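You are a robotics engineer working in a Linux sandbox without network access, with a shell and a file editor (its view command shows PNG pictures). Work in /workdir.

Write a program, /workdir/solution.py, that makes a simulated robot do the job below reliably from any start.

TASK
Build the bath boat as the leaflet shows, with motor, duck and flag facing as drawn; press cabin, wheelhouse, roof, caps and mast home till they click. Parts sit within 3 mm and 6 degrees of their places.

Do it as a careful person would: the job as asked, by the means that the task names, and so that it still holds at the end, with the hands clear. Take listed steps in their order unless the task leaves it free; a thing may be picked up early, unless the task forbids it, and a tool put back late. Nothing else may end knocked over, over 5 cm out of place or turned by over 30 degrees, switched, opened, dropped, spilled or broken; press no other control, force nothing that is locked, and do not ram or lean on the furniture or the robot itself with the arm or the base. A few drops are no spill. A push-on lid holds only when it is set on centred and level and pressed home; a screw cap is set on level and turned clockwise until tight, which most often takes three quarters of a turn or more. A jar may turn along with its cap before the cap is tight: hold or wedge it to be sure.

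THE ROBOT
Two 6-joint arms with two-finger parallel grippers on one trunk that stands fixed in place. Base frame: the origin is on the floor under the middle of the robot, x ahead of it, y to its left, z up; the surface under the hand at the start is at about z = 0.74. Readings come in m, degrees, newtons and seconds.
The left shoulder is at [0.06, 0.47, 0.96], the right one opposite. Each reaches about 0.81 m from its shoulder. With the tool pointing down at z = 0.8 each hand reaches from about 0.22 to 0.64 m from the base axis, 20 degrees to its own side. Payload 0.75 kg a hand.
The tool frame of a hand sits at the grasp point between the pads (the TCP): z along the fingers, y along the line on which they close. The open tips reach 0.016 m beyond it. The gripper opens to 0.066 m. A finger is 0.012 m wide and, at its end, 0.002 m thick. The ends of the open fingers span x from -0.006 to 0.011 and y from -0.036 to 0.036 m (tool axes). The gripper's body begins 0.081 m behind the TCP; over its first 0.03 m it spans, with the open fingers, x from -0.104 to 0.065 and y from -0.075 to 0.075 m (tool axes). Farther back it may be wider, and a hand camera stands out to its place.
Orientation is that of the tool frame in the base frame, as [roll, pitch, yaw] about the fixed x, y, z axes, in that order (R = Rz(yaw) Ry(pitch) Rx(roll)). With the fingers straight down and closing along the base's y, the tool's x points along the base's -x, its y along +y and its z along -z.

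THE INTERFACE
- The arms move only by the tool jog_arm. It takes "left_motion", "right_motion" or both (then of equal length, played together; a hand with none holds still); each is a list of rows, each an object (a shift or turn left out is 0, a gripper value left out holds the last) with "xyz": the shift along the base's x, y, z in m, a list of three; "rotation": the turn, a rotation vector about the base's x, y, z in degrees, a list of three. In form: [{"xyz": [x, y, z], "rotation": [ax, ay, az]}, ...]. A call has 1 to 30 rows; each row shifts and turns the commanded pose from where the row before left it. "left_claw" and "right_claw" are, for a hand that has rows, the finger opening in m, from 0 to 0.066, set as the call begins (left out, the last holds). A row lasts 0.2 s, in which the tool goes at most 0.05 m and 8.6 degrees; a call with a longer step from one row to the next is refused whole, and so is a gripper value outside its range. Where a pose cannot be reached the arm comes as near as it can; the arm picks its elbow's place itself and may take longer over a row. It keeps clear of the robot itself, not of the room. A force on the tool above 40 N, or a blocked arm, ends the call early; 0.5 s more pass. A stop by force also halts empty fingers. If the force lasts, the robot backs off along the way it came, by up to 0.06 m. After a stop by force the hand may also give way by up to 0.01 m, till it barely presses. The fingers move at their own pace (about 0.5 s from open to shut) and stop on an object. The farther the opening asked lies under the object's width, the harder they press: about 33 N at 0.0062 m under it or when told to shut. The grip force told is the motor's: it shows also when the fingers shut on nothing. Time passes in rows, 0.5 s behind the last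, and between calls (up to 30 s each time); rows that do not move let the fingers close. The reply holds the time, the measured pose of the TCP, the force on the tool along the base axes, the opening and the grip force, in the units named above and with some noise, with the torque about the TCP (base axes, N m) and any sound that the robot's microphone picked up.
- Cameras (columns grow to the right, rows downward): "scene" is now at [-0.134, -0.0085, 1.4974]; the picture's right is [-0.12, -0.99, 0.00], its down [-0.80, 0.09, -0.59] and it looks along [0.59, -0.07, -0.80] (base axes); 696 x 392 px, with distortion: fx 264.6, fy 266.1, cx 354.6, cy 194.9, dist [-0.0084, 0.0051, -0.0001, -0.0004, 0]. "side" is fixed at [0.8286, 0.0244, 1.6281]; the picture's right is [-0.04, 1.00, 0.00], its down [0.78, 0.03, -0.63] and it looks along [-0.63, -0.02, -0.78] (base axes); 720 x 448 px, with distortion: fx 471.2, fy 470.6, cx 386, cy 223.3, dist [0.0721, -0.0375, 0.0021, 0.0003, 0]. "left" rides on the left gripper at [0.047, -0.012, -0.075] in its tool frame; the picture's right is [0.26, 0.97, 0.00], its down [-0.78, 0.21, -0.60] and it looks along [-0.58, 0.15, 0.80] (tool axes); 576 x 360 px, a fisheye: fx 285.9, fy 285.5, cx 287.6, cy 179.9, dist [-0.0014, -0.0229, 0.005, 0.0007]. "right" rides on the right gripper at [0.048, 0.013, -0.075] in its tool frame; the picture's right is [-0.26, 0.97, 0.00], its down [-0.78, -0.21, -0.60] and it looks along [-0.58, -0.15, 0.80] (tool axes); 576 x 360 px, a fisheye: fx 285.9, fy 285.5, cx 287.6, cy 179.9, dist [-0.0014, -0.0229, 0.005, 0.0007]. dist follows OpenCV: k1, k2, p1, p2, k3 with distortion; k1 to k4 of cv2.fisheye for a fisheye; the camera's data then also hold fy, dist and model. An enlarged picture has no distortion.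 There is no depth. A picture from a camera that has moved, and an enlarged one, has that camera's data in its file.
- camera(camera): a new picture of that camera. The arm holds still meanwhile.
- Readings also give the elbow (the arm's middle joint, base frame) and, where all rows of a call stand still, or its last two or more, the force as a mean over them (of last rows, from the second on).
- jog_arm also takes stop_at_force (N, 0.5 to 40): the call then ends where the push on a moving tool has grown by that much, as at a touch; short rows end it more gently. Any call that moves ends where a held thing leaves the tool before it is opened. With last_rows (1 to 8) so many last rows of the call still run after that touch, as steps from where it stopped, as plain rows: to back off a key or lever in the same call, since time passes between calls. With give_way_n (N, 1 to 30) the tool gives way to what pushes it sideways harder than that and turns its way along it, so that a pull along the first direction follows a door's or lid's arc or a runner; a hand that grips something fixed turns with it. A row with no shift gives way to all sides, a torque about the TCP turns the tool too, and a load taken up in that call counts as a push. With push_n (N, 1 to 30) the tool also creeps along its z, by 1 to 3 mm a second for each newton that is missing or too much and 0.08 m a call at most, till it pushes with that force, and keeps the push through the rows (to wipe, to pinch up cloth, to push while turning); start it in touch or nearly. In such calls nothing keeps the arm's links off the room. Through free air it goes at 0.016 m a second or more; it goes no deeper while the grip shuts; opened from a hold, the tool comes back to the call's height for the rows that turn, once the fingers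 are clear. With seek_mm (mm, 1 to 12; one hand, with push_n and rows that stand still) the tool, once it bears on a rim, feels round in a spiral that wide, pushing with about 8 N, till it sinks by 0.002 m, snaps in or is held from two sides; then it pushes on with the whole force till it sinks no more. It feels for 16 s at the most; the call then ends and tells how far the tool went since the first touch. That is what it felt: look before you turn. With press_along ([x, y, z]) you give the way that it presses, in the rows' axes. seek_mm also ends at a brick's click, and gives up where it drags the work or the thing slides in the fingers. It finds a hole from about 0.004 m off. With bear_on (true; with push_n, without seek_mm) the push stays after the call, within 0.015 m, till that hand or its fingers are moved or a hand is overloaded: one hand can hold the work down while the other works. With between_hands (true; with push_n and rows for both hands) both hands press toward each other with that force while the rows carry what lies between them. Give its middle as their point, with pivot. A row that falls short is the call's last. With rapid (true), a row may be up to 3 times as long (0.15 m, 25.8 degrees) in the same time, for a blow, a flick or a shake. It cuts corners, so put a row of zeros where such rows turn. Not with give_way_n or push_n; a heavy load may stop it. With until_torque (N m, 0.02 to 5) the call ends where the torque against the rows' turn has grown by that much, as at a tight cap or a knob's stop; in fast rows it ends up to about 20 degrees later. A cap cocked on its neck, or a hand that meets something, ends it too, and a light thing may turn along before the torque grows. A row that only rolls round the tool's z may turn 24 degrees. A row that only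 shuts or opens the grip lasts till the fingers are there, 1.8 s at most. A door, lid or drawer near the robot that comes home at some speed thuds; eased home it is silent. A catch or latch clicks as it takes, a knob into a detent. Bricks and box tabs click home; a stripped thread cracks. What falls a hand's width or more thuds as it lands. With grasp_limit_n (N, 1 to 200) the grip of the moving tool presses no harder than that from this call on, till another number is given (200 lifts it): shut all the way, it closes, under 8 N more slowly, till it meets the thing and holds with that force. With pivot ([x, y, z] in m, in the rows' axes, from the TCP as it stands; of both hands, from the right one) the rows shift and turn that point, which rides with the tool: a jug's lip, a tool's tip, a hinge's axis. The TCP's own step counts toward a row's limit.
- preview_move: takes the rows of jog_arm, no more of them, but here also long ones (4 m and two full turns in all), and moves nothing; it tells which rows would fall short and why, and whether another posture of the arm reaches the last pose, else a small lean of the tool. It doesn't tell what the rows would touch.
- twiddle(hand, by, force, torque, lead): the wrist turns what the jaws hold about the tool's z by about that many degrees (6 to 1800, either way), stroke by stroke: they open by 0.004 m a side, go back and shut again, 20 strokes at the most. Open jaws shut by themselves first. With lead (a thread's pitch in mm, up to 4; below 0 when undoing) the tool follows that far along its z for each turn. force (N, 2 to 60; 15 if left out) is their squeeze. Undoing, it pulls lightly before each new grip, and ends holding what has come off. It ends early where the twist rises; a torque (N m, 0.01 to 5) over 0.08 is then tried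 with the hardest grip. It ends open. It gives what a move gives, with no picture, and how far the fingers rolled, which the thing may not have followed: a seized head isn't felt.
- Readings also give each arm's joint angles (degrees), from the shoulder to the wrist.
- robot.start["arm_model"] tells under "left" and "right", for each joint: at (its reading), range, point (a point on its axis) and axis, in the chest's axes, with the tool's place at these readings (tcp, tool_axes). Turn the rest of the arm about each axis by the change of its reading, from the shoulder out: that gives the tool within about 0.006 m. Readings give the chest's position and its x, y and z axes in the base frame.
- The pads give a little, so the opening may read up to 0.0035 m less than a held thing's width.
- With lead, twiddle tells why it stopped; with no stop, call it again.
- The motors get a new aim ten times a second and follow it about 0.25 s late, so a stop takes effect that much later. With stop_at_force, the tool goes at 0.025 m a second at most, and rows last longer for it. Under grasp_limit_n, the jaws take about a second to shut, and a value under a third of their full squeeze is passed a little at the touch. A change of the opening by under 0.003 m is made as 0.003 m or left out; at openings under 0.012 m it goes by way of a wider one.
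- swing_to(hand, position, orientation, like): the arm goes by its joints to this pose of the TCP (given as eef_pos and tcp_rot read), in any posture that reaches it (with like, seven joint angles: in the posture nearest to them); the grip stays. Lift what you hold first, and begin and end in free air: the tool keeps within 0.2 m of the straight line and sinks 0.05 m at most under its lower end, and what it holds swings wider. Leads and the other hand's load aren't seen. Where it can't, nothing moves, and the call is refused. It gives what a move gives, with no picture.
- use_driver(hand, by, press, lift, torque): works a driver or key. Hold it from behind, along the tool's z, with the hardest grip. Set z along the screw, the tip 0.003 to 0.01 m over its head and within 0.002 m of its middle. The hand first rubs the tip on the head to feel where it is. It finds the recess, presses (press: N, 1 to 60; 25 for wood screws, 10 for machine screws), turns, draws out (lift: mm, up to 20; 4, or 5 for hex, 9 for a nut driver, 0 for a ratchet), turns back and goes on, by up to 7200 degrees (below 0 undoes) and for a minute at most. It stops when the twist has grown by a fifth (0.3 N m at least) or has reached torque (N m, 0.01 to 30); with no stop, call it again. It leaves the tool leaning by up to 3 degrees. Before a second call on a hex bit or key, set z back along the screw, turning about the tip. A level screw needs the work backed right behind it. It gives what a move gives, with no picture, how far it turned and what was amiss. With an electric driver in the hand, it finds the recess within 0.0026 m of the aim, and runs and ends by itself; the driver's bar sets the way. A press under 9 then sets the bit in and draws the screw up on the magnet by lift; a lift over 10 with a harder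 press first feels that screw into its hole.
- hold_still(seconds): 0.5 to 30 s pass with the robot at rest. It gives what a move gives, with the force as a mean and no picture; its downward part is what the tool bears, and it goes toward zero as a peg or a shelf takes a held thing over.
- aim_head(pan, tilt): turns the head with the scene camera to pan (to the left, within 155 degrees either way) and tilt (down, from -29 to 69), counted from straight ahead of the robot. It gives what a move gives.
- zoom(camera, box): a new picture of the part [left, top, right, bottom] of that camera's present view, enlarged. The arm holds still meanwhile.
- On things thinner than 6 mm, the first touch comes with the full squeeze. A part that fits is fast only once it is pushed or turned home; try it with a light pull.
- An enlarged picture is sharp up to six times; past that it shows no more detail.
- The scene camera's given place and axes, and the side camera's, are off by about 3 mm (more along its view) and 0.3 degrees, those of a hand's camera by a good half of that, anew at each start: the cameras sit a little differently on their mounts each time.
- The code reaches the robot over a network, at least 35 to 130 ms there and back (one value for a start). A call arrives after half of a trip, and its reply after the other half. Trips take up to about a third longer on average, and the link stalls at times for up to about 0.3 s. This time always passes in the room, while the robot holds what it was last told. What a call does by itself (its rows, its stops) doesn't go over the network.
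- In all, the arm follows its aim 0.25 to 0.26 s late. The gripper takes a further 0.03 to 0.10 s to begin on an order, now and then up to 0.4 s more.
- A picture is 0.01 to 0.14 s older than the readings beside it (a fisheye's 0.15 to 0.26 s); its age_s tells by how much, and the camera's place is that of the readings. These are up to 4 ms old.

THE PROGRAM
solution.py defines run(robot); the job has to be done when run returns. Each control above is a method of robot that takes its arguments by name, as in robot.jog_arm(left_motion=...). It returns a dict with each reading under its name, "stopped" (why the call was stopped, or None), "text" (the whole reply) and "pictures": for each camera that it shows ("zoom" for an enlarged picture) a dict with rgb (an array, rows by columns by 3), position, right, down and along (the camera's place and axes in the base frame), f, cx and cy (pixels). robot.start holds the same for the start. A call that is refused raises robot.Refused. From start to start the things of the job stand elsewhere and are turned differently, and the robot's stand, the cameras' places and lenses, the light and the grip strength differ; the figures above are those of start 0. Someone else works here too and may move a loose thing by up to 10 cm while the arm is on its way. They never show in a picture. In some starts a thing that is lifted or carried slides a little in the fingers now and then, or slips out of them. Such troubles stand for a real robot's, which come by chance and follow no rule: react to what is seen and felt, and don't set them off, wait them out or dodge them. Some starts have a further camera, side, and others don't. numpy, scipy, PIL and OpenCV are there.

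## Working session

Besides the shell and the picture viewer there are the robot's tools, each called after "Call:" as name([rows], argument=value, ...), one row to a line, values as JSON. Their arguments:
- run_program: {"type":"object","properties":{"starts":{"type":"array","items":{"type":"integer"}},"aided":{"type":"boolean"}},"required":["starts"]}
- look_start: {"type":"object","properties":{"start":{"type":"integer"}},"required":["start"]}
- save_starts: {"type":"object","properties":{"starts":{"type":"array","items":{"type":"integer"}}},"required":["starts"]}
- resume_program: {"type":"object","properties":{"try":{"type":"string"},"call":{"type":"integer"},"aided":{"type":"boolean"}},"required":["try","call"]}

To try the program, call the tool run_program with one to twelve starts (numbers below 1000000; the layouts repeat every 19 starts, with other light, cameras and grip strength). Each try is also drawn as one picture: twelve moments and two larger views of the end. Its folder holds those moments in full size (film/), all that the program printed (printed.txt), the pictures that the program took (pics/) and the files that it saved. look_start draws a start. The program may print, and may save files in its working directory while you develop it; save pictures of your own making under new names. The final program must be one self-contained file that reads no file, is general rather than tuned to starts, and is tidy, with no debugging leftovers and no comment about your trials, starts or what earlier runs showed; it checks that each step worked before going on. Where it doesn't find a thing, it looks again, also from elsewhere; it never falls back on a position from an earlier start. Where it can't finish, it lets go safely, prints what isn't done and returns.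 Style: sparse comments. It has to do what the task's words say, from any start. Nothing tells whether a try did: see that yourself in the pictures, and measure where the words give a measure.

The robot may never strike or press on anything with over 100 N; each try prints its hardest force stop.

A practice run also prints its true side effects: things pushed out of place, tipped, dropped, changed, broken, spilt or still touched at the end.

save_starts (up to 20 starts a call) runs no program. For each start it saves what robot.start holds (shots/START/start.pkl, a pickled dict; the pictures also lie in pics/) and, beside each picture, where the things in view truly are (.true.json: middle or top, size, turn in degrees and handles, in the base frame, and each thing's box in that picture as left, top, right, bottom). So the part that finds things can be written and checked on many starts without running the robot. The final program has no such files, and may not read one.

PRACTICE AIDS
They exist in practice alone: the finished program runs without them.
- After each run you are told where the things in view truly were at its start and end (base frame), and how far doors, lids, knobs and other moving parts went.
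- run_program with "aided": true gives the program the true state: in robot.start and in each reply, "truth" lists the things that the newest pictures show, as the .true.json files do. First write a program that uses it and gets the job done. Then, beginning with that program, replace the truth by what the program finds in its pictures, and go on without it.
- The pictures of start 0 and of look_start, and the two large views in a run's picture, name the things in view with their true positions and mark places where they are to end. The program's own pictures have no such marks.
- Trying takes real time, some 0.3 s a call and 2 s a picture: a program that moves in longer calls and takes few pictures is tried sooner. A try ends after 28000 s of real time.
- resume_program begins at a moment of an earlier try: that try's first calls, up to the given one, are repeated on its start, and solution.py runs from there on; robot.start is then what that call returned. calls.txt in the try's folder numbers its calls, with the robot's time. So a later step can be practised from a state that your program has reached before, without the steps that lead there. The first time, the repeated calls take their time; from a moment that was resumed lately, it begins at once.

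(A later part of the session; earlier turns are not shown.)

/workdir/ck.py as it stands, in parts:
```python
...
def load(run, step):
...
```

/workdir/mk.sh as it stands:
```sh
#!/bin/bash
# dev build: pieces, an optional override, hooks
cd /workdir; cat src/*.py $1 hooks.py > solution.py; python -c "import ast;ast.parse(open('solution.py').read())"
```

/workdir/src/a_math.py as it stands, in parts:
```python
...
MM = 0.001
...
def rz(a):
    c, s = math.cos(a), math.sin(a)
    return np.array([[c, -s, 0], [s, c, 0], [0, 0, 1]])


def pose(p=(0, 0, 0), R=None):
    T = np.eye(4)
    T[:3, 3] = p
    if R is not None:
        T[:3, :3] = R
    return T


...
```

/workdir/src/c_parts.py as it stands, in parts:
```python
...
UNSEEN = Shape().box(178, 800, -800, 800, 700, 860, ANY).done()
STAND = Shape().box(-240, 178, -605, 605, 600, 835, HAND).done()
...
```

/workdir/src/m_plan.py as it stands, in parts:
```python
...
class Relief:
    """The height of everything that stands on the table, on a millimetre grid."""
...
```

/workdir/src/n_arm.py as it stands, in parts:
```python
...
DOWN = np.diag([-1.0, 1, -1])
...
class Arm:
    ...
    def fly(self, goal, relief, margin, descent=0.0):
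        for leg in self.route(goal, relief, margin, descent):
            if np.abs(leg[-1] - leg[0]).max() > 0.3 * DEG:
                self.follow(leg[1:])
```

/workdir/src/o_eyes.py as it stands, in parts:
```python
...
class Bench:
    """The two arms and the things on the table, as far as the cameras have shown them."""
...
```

```bash
cd /workdir; cat > exp/sys.py <<'EOF'
def run(robot):
    b = Bench(robot); out = []
    rel = Relief([(STAND, np.eye(4)), (UNSEEN, np.eye(4))])
    L, R = b.arms
    R.fly(pose([0.36, -0.25, 0.92], rz(.5) @ DOWN), rel, 0)
    L.fly(pose([0.325, 0.1, 0.90], rz(1.5) @ DOWN), rel, 0)
    tot = np.zeros(6)
    def both(steps, tag=''):
        rows = [{'xyz': [float(v) * MM for v in s[:3]], 'rotation': [float(v) for v in s[3:]]} for s in steps]
        tot[:] += np.sum(steps, 0)
        r = robot.jog_arm(left_motion=rows, right_motion=rows)
        out.append((tag, tot.copy(), {k: v for k, v in r.items() if k != 'pictures'}))
    E = np.eye(6); Z = E[0] * 0; Y = E[5]
    rng = np.random.default_rng(0)
    both([Y * 2], 'in')
    for _ in range(25): both([Y * .1], 'A')
    for _ in range(25): both([Y * -.1], 'B')
    for _ in range(20): both([Y * .1 + 2 * E[2], -2 * E[2]], 'C')
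    for _ in range(25): both([Y * rng.uniform(.3, 1.5)], 'D')
    for _ in range(20): both([Y * -rng.uniform(.3, 1.5) / 5] * 5, 'E')
    for _ in range(15): both([Y * rng.uniform(2, 5)], 'F')
    for _ in range(20): both([Y * -.3], 'G')
    for _ in range(20): both([Y * -.3, Z, Z, Z], 'H')
    pickle.dump(out, open('out.pkl', 'wb'))
EOF
./mk.sh exp/sys.py
```

```text
(no output)
```

Call:
run_program(starts=[0])

```text
start 0: the program ran to its end; ended at 179 s after 175 calls; force stops 0; side effects: none; picture: runs/018_start0/film.png
truly, at the start (base frame, m): toy boat hull middle [0.431, -0.016, 0.763], turned 97.0 degrees; ballast weight middle [0.375, 0.171, 0.763], turned -109.0 degrees; clockwork motor middle [0.302, 0.204, 0.764], turned -26.0 degrees; paddle wheel middle [0.444, 0.457, 0.772], turned 146.0 degrees; upper deck middle [0.228, 0.321, 0.759], turned -91.0 degrees; duck captain middle [0.43, 0.297, 0.761], turned 144.0 degrees; boat funnel middle [0.369, -0.294, 0.766], turned -28.0 degrees; boat funnel middle [0.406, -0.494, 0.751], turned 168.0 degrees; toy life ring middle [0.248, -0.459, 0.753], turned 162.0 degrees; boat cabin middle [0.311, 0.308, 0.776], turned -81.0 degrees; wheelhouse middle [0.428, 0.199, 0.765], turned -44.0 degrees; wheelhouse roof middle [0.273, -0.228, 0.755], turned 166.0 degrees; funnel cap middle [0.417, -0.202, 0.751], turned -83.0 degrees; funnel cap middle [0.464, -0.303, 0.754], turned 78.0 degrees; flag mast middle [0.361, -0.385, 0.754], turned 106.0 degrees; boat parts board middle [0.322, 0.273, 0.747], turned -91.0 degrees
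truly, at the end (base frame, m): toy boat hull middle [0.431, -0.016, 0.763], turned 97.0 degrees; ballast weight middle [0.375, 0.171, 0.763], turned -109.0 degrees; clockwork motor middle [0.302, 0.204, 0.764], turned -26.0 degrees; paddle wheel middle [0.444, 0.457, 0.772], turned 146.0 degrees; upper deck middle [0.228, 0.321, 0.759], turned -91.0 degrees; duck captain middle [0.43, 0.297, 0.761], turned 144.0 degrees; boat funnel middle [0.369, -0.294, 0.766], turned -28.0 degrees; boat funnel middle [0.406, -0.494, 0.751], turned 168.0 degrees; toy life ring middle [0.248, -0.459, 0.753], turned 162.0 degrees; boat cabin middle [0.311, 0.308, 0.776], turned -81.0 degrees; wheelhouse middle [0.428, 0.199, 0.765], turned -44.0 degrees; wheelhouse roof middle [0.273, -0.228, 0.755], turned 166.0 degrees; funnel cap middle [0.417, -0.202, 0.751], turned -83.0 degrees; funnel cap middle [0.464, -0.303, 0.754], turned 78.0 degrees; flag mast middle [0.361, -0.385, 0.754], turned 106.0 degrees; boat trim board middle [0.33, -0.335, 0.752], turned -90.0 degrees
done 0 calls 175 looks 0 real 114s cpu 1s
```

```bash
cd /workdir; python - <<'EOF'
import pickle,numpy as np
o=pickle.load(open('runs/018_start0/out.pkl','rb'))
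for h in('left','right'):
    y0=o[0][2][h+'_tcp_rot'][2]-o[0][1][5]
    for t in 'ABCDEFGH':
        print(h[0],t,[int(round(10*((r[h+'_tcp_rot'][2]-y0-tot[5]+180)%360-180))) for tag,tot,r in o if tag==t])
print([round(float(b[1][5]-a[1][5]),1) for a,b in zip(o,o[1:]) if b[0]=='D'])
EOF
```

```text
l A [0, -1, 0, 1, 1, 0, -1, 2, 1, 0, -1, -3, 1, 0, -1, -2, 2, 1, 0, -1, -2, 1, 0, -1, -2]
l B [-1, 0, 1, 2, 3, -1, 0, 1, 2, 3, 4, 4, 5, 5, 6, 7, 8, 5, 4, 5, 6, 7, 5, 5, 4]
l C [3, 2, 1, 0, -1, -2, -3, -1, 0, 1, 0, -1, -2, 0, 0, -1, -2, -3, 1, 0]
l D [-2, 1, -2, -2, 0, -1, -6, -2, -3, -2, -1, 0, -1, -3, -1, -1, -2, -1, 0, 1, 2, 0, 0, -3, -1]
l E [2, 3, 4, 6, 6, 4, 5, 4, 6, 7, 4, 4, 4, 4, 7, 3, 3, 4, 5, 5]
l F [-1, -1, -4, -4, 0, -1, -2, -18, -36, -60, -83, -112, -150, -173, -191]
l G [-187, -190, -187, -187, -184, -185, -186, -186, -184, -184, -184, -185, -185, -187, -184, -185, -186, -187, -188, -185]
l H [-185, -186, -185, -183, -183, -189, -186, -185, -186, -183, -183, -186, -184, -182, -188, -186, -187, -184, -187, -187]
r A [-1, 1, 0, -1, 1, 0, 2, 2, 1, 0, 1, 0, 1, 0, -1, 1, 0, 0, 1, 0, 2, 1, 1, 4, 3]
r B [4, 5, 6, 7, 6, 6, 7, 8, 5, 6, 7, 4, 5, 6, 7, 5, 4, 5, 7, 8, 4, 6, 7, 8, 5]
r C [3, 2, 1, 4, 3, 3, 2, 1, 2, 2, 1, 6, 5, 4, 3, 2, 3, 3, 3, 2]
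r D [1, 1, 4, 1, 4, 2, 4, -1, 2, 0, -2, 3, 5, 1, 5, 5, 2, 2, 3, 3, 0, 4, 1, 0, 1]
r E [5, 6, 8, 8, 7, 7, 7, 8, 9, 8, 8, 9, 7, 5, 8, 7, 6, 8, 10, 9]
r F [3, 3, -2, 3, 4, -1, 2, 1, 3, 0, 3, 4, -2, 0, 4]
r G [7, 4, 7, 9, 6, 7, 4, 7, 6, 7, 8, 5, 8, 7, 6, 5, 8, 7, 6, 9]
r H [8, 7, 5, 8, 8, 7, 6, 9, 4, 7, 6, 7, 10, 7, 8, 6, 7, 6, 9, 8]
[1.1, 0.6, 0.3, 0.3, 1.3, 1.4, 1.0, 1.2, 1.0, 1.4, 1.3, 0.3, 1.3, 0.3, 1.2, 0.5, 1.3, 0.9, 0.7, 0.8, 0.3, 0.4, 1.1, 1.1, 1.0]
```

```bash
cd /workdir; cat > /tmp/q.py <<'EOF'
import pickle,numpy as np
o=pickle.load(open('runs/018_start0/out.pkl','rb'))
DEG=np.pi/180
def sim(t,p):
    x=t[:,0].copy(); out=[]
    for k in range(t.shape[1]):
        x=np.clip(x,t[:,k]-p,t[:,k]+p); out.append(x)
    return np.array(out).T
for h in('left','right'):
    d=[r for r in o if h=='right' or r[0] in 'ABCDE']
    cmd=np.array([r[1][5] for r in d]); y=np.unwrap(np.array([r[2][h+'_tcp_rot'][2] for r in d])*DEG)/DEG
    base=np.mean(y-cmd); print(h,'base',base,d[0][2][h+'_tcp_rot'])
    dl=np.arange(-1.5,1.5,.02)[:,None]; psi=(base+dl+cmd)*DEG
    def fit(t):
        best=(9,)
        for p in(.1,.15,.2,.25,.3):
            e=sim(t,p)-y; s=e.std(1); k=s.argmin()
            if s[k]<best[0]: best=(round(s[k],3),p,round(float(dl[k,0]),2))
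        return best
    print(' none',fit(psi/DEG))
    def un(a): return (psi+((a-psi+np.pi)%(2*np.pi)-np.pi))/DEG
    r=lambda v,Q:np.round(v/Q)*Q
    for name,f,Qs in (('matrix',lambda Q:un(np.arctan2(r(np.sin(psi),Q),r(np.cos(psi),Q))),np.arange(.004,.0125,.00004)),
                   ('quat',lambda Q:un(2*np.arctan2(r(np.sin(psi/2),Q),r(np.cos(psi/2),Q))),np.arange(.002,.0125,.00002)),
                   ('euler',lambda Q:r(psi,Q)/DEG,np.arange(.004,.0125,.00002))):
        res=sorted((fit(f(Q)),round(Q,5)) for Q in Qs)
        print(' ',name,[(tuple(map(float,a)),float(b)) for a,b in res[:3]])
EOF
python /tmp/q.py
```

```text
left base -93.38054047339907 [179.6, 0.6, -91.4]
 none (np.float64(0.157), 0.25, -1.5)
  matrix [((0.154, 0.25, -1.36), 0.00412), ((0.155, 0.25, -0.98), 0.005), ((0.157, 0.25, -0.38), 0.00432)]
  quat [((0.151, 0.25, -0.82), 0.00278), ((0.152, 0.25, -1.08), 0.00232), ((0.152, 0.25, 0.22), 0.00216)]
  euler [((0.154, 0.25, -1.24), 0.00408), ((0.154, 0.25, -0.7), 0.00402), ((0.156, 0.25, -0.38), 0.00412)]
right base -150.87326379847173 [-180.0, -0.2, -149.3]
 none (np.float64(0.17), 0.25, -0.1)
  matrix [((0.163, 0.25, 0.28), 0.00596), ((0.167, 0.25, 0.44), 0.00592), ((0.168, 0.25, -0.38), 0.005)]
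  quat [((0.163, 0.25, -0.64), 0.00222), ((0.166, 0.25, 0.1), 0.0022), ((0.167, 0.25, -0.32), 0.00202)]
  euler [((0.166, 0.25, 0.72), 0.00462), ((0.166, 0.25, 0.92), 0.0042), ((0.166, 0.25, 1.46), 0.0041)]
```

```bash
cd /workdir; ls; wc -l src/*.py; cat src/p_job.py
```

```text
an1.py
an2.py
an3.py
an4.py
an5.py
arm1.pkl
arm1.py
armfit.py
calib0.py
calib1.py
ck.py
col0.py
col1.py
ctl.py
det1.py
dev.py
ds.py
exp
fingfit.py
fitall.py
hooks.py
hull0.pkl
kin0.py
lg.sh
lk.py
mk.sh
mont.py
par.json
parfit.py
parts0.pkl
pics
pl.py
plan1.py
plot.py
runs
shots
showtrue.py
sm.py
solution.py
src
start0
t.py
tri.py
truthlib.py
   101 src/a_math.py
   100 src/b_shape.py
    59 src/c_colour.py
   261 src/c_parts.py
   195 src/d_view.py
   112 src/e_fit.py
   115 src/f_find.py
    54 src/k_kin.py
   135 src/l_belief.py
   255 src/m_plan.py
   206 src/n_arm.py
   298 src/o_eyes.py
   362 src/p_job.py
  2253 total


# ---------------------------------------------------------------- building

SLANT = 0.2
PECKS = [np.zeros(3)] * 2 + [r * MM * rz(a * DEG)[:, 0] for r, turn in ((0.9, 0), (1.7, 45)) for a in np.add((0, 180, 90, 270), turn)]


class Placing:
    """A held part on its way to a pose, which rides with the mate if there is one."""

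    def __init__(self, part, move, mate, clear):
        self.part, self.move, self.arm, self.mate, self.clear = part, move, move.arm, mate, clear
        self.local = inv(mate.T) @ move.goal if mate else move.goal
        shape, up = part.shape, self.local[2, :3]
        self.lead = shape.middle + up * ((shape.convex - shape.middle) @ up).min() * (part.kind is not WHEEL)
        self.aside = np.zeros(3)

    @property
    def goal(self):
        return self.mate.T @ self.local if self.mate else self.local

    @property
    def offset(self):
        return apply(self.part.T, self.lead) - apply(self.goal, self.lead)

    @property
    def height(self):
        return self.offset[2]

    @property
    def point(self):
        return apply(self.part.local, self.lead)

    def aim(self, height):
        """The way down slants inward while there is room, so that shoulder and elbow never have to turn back."""
        slant = SLANT * np.clip(height - self.clear - 0.002, 0, 0.03) * self.arm.outward(self.goal)
        return shifted(self.goal, self.aside + slant + height * EZ) @ inv(self.part.local), self.point


class Builder(Bench):
    def __init__(self, robot):
        super().__init__(robot)
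        self.hold, self.shunned = None, []

    def mate(self, seat):
        return next(t for t in self.things if t.kind is seat.mate)

    def misfit(self, part, seat):
        """Shift and turn from the nearest right place to a part, in the mate's axes."""
        goal = min((seat.local @ fit for fit in part.kind.fits), key=lambda T: norm(gap(T, inv(self.mate(seat).T) @ part.T)[3:]))
        here = inv(self.mate(seat).T) @ part.T
        turn = gap(goal, here)[3:]
        if len(part.kind.fits) >= 24:
            turn = rotvec(align(goal[:3, 2], here[:3, 2]))
        return np.r_[middle(part.shape, here) - middle(part.shape, goal), turn]

    def stops(self, part, seat, relief, all_ways):
        kind, now = part.kind, levelled(part.kind, -part.T[2, :3])
        downs = [] if kind is MAST else [kind.rests[0]]
        if abs(now[2]) < 0.5:
            downs.append(now)
        if all_ways:
            downs += [levelled(kind, down) for down in kind.rests[1:]]
        spots = free_spots(self.arms, relief, self.inside, min(kind.shape.radius, 0.05), 2 if all_ways else 4)
        stops = [resting(kind.shape, down, a * DEG, spot) for spot in spots for a in range(0, 360, 30) for down in downs]
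        if kind is MAST:
            stops += [self.mate(seat).T @ seat.local @ pose(R=rz(a * DEG)) for a in range(15, 360, 15)]
        return stops

    def next_move(self, part, seat):
        relief = self.relief(part)
        goals = [self.mate(seat).T @ seat.local @ fit for fit in part.kind.fits]
        best = None
        for effort in range(3):
            stops = self.stops(part, seat, relief, effort == 2) if effort else ()
            best = plan(self.arms, part.kind, part.T, goals, relief, stops, seat.entry, True, 0.0, self.hold, self.shunned)
            if best and (effort or best.cost < EXTRA_MOVE + 0.5):
                return best
        raise Trouble(f"no way to take the {part.name} to its place")

    def way_in(self, part, move, relief):
        """The direction from which the open fingers can reach a grasp."""
        T = part.T @ move.grasp
        ways = [unit(EZ - T[:3, 1] * T[2, 1]), -T[:3, 2]]
        play = (move.opening - move.width) / 2

        def bumps(way):
            poses = np.array([shifted(T, way * d) for d in (0.006, 0.014, 0.024, 0.036)])
            room = room_cost(relief, move.arm.side, poses, np.full(4, move.width), np.full(4, play))
            return np.isinf(room).sum() + sum(not Grasps.clear(part.kind, inv(part.T) @ P, move.width, play) for P in poses)

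        return min(ways, key=bumps)

    def over(self, arm, T, relief, width, least):
        """The pose raised until the hand, opened so wide, is clear of all things."""
        clearance = relief.clearance(placed(T[None], arm.points(width)), 8)[0][0]
        return shifted(T, EZ * max(least, 0.012 - clearance))

    def check(self, arm, thing, *more):
        if thing not in self.look(arm, thing, *more):
            raise Trouble(f"the {thing.name} is not where it was")

    def pick(self, part, move):
        arm, planned = move.arm, part.T
        way = self.way_in(part, move, self.relief(part))

        def grasp(back):
            return shifted(part.T @ move.grasp, way * back + 0.5 * SLANT * back * arm.outward(part.T))

        hover = self.over(arm, grasp(0.035), self.relief(), WIDE, 0.005)
        self.fly(arm, hover, 0.015)
        if arm.width < WIDE - 0.002:
            arm.grip(WIDE)
        self.check(arm, part)
        change = gap(planned, part.T)
        if norm(middle(part.shape, planned) - part.middle) > 0.004 or norm(change[3:]) > 6 * DEG:
            return False
        arm.steer(grasp(0.032), move.pinch)
        arm.grip(move.opening)
        arm.steer(grasp(0.022), move.pinch)
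        self.look(arm, part)
        if not part.known:
            raise Trouble(f"the {part.name} has moved")
        arm.reach(grasp(0.014), move.pinch, (0.6, 2, 1.2), 3)
        arm.steer(grasp(0.005), move.pinch, 0.005)
        arm.steer(grasp(0.0), move.pinch, 0.003, slack=(0.5, 0.35, 1.2))
        arm.reach(grasp(0.0), move.pinch, (0.8, 0.6, 1.5), 1)
        arm.grip(0)
        if not -0.0045 < arm.width - move.width < 0.002:
            self.shunned.append(move)
            arm.grip(move.opening)
            arm.steer(shifted(arm.tool.T, way * 0.035))
            part.loosen(doubts(3, 1, 5, 10))
            raise Trouble(f"the fingers missed the {part.name}")
        self.grasped(part, move)
        return True

    def grasped(self, part, move):
        """Takes in that the closed fingers have centred the part and squared it up."""
        arm = move.arm
        part.hand_over(arm.tool)
        part.loosen(np.diag(np.square([0.6 * MM, 2 * MM, 0.6 * MM, 4 * DEG, 2 * DEG, 4 * DEG])))
        centre, axis = apply(move.grasp, move.pinch), move.grasp[:3, 1]
        if part.kind.rolls and abs(axis[2]) < 0.5:
            axis = unit(part.local[1, :3] * [1, 1, 0])
            centre = centre * [0, 0, 1]
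        H = np.zeros((3, len(self.belief.P)))
        H[:, part.slot] = np.vstack([lever(apply(part.local, centre) - apply(part.local, part.pivot))[1], np.eye(6)[[3, 5]]])
        turn = rotvec(align(part.local[:3, :3] @ axis, EY))
        self.belief.observe(H, np.r_[-apply(part.local, centre)[1], turn[[0, 2]]], [0.3 * MM, DEG, DEG])
        arm.held, self.hold = part, move
        part.rested = part.built = False

    def lift(self, arm, height):
        start = arm.tool.T
        for up in np.linspace(0.006, height, math.ceil(height / 0.025) + 1):
            arm.steer(shifted(start, up * EZ), pace=0.004 if up < 0.01 else 0.008, slack=(0.5, 1.5, 1.5))

    def see_held(self, arm, *more):
        part = arm.held
        part.loosen(doubts(0.4, 0.4, 1, 1))
        seen = self.look(arm, part, *more)
        if part not in seen:
            part.loosen(doubts(3, 3, 10, 10))
            seen = self.look(arm, part, *more)
        return seen

    def watch(self, placing):
        """Looks at the held part and at where it is going."""
        part, move, mate = placing.part, placing.move, placing.mate
        self.see_held(move.arm, *([self.hull, mate] if mate else []))
        if mate and not self.hull.known:
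            raise Trouble("the boat has moved")
        slid = gap(move.grasp, inv(part.local))
        if norm(apply(part.local @ move.grasp, move.pinch) - move.pinch) > 0.004 or norm(slid[3:]) > 10 * DEG:
            raise Trouble(f"the {part.name} has slid in the fingers")
        if norm(placing.goal[:3, 3] - move.goal[:3, 3]) > 0.012:
            raise Trouble("the boat has shifted")

    def put(self, part, move, seat):
        """Sets the held part down at the move's goal, on the boat or on the table."""
        arm = move.arm
        on_boat = seat and norm((self.mate(seat).T @ seat.local)[:3, 3] - move.goal[:3, 3]) < 0.04
        entry, clicks = (seat.entry, seat.clicks and move.final) if on_boat else (0.0, False)
        placing = Placing(part, move, self.mate(seat) if on_boat else None, seat.clear if on_boat else 0.0)
        self.fly(arm, placing.aim(entry + 0.03)[0], 0.015)
        self.watch(placing)
        for stages in ((0.021, 0.014), (0.009, 0.005)) if on_boat else ((0.02, 0.012),):
            for above in stages:
                arm.steer(*placing.aim(entry + above))
            self.watch(placing)
        arm.clicked = False
        if on_boat:
            self.engage(placing, entry)
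        self.lower(placing)
        if on_boat and (placing.height > 0.0018 or clicks):
            self.push_home(placing, clicks)
        if placing.height > 0.003 and not arm.clicked:
            self.shunned.append(move)
            self.lift(arm, entry + 0.015)
            self.hull.loosen(doubts(2, 0, 0, 1))
            raise Trouble(f"the {part.name} does not go in")
        self.release(placing)
        part.snapped = arm.clicked

    def engage(self, placing, entry):
        """Dips the part into its seat; where it lands on the rim, it shakes it, then tries again a little aside."""
        arm = placing.arm

        def engaged():
            return placing.height < entry - 0.0028 or arm.clicked

        for placing.aside in PECKS:
            arm.steer(*placing.aim(entry + 0.0025))
            arm.reach(*placing.aim(entry + 0.0015), tries=3)
            arm.steer(*placing.aim(entry - 0.0045), 0.0025, True)
            for radius in (0.0015, 0.003):
                if not engaged():
                    self.sink(placing, entry - 0.005)
                if not engaged():
                    arm.shake(placing.point, radius)
            if engaged():
                return
            arm.steer(*placing.aim(entry + 0.012), 0.004)
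            arm.steer(*placing.aim(entry + 0.006))
            self.hull.loosen(doubts(0.7, 0, 0, 0.4))
            self.watch(placing)
        self.shunned.append(placing.move)
        self.lift(arm, 0.015)
        raise Trouble(f"the {placing.part.name} does not find its seat")

    def sink(self, placing, height):
        """Goes straight down from wherever the seat has guided the part."""
        aside, placing.aside = placing.aside, placing.offset * [1, 1, 0]
        placing.arm.steer(*placing.aim(height), 0.004, True, (0.5, 0.4, 0.8))
        placing.aside = aside

    def lower(self, placing):
        arm, stalls = placing.arm, 0
        while placing.height > 0.0008 and not arm.clicked and stalls < (3 if placing.height > 0.003 and placing.mate else 1):
            before = placing.height
            self.sink(placing, before - 0.012 if before > 0.016 else 0.003 * (before > 0.006))
            if before - placing.height < 0.001:
                stalls += 1
                if placing.height > 0.003 and placing.mate:
                    arm.shake(placing.point, 0.002)

    def push_home(self, placing, clicks):
        """Pushes harder step by step until the part has clicked or, if it has no click, is down."""
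        arm = placing.arm
        for force in (10, 16, 21, 26, 30, 33, 35, 35) if clicks else (8, 12, 16, 20, 24):
            if arm.clicked or (placing.height < 0.001 and not clicks):
                break
            arm.press(force)
        arm.press(3)

    def release(self, placing):
        arm, part, move, mate = placing.arm, placing.part, placing.move, placing.mate
        arm.grip(move.opening)
        arm.held = self.hold = None
        if mate:
            self.hull.loosen(doubts(1, 0, 0, 0.5))
            self.seat(part, placing.goal)
        else:
            part.hand_over(None)
            part.loosen(doubts(1.5, 1, 5, 3))
            self.rest(part)
        move.grasp = inv(part.T) @ arm.tool.T
        way = self.way_in(part, move, self.relief(part))
        start = arm.tool.T
        arm.steer(shifted(start, way * 0.008), move.pinch, 0.004, slack=(0.5, 1.5, 1.5))
        arm.steer(shifted(start, way * 0.03), move.pinch, slack=(0.5, 1.5, 1.5))
        clear = self.over(arm, arm.tool.T, self.relief(), WIDE, 0.0)
        if clear[2, 3] > arm.tool.T[2, 3] + 0.006:
            arm.steer(clear, pace=0.015, slack=(1, 1.5, 1.5))
        arm.grip(WIDE)

    def seat(self, part, goal):
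        """Takes in that a part stands in its seat, where a round one keeps its turn."""
        spin = heading(inv(goal) @ part.T) * part.kind.rolls
        part.reset(goal @ pose(R=rz(spin)), doubts(0.5, 0.5, 1, 2.5), self.hull)

    def recover(self):
        """After trouble: the hands go up a little, and what has left one of them counts as lost."""
        for arm in self.arms:
            if arm.held and arm.width < self.hold.width - 0.006:
                arm.held.hand_over(None)
                arm.held.known = arm.held.placed = False
                arm.held = self.hold = None
            if not arm.parked and arm.stopped:
                arm.follow([arm.tool.q])
                self.lift(arm, 0.02)

    def berth(self):
        """Brings the hull to where both arms can work on it."""
        for _ in range(6):
            try:
                self.locate(self.hull)
                relief = self.relief(self.hull)
                parts = [(t.kind, t.T if t.placed else self.hull.T) for t in self.things]
                poses, costs, stay = berths(self.arms, self.hull.T, parts, relief, self.inside)
                if stay[0] and not self.hold:
                    return
                move = plan(self.arms, HULL, self.hull.T, poses[~stay], relief, (), 0.0, False, costs[~stay], self.hold, self.shunned)
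                if not move:
                    return
                if self.hold or self.pick(self.hull, move):
                    self.lift(move.arm, 0.02)
                    self.put(self.hull, move, None)
                    self.check(move.arm, self.hull)
                    return
            except Trouble:
                self.recover()

    def install(self, seat):
        loose = [t for t in self.things if t.kind is seat.kind and not t.built]
        part = min(loose, key=lambda t: (not t.known, norm(t.middle - self.hull.middle)))
        self.shunned, reason = [], "it does not sit right"
        for _ in range(8):
            try:
                self.locate(part, self.hull)
                move = self.next_move(part, seat)
                if not self.hold:
                    seated = part.parent is self.hull
                    if not self.pick(part, move):
                        continue
                    self.lift(move.arm, seat.entry + 0.012 if seated else 0.02)
                self.put(part, move, seat)
                self.look(move.arm, part, self.hull, *[self.mate(seat)] * move.final)
                if move.final and self.sits(part, seat) and (part.snapped or not seat.clicks):
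                    part.built = True
                    return
            except Trouble as trouble:
                reason = str(trouble)
                self.recover()
        raise Trouble(f"the {part.name} is not in place: {reason}")

    def sits(self, part, seat):
        off = self.misfit(part, seat)
        return norm(off[:2]) < 0.0025 and abs(off[2]) < 0.0025 and norm(off[3:]) < 4.5 * DEG

    def build(self):
        self.survey()
        self.tour()
        self.caution = 0
        self.berth()
        for seat in STEPS:
            self.install(seat)

    def finish(self):
        for arm in self.arms:
            self.park(arm)


def run(robot):
    builder = Builder(robot)
    try:
        builder.build()
    except Trouble as trouble:
        print("The boat is not finished:", trouble)
    builder.finish()
```

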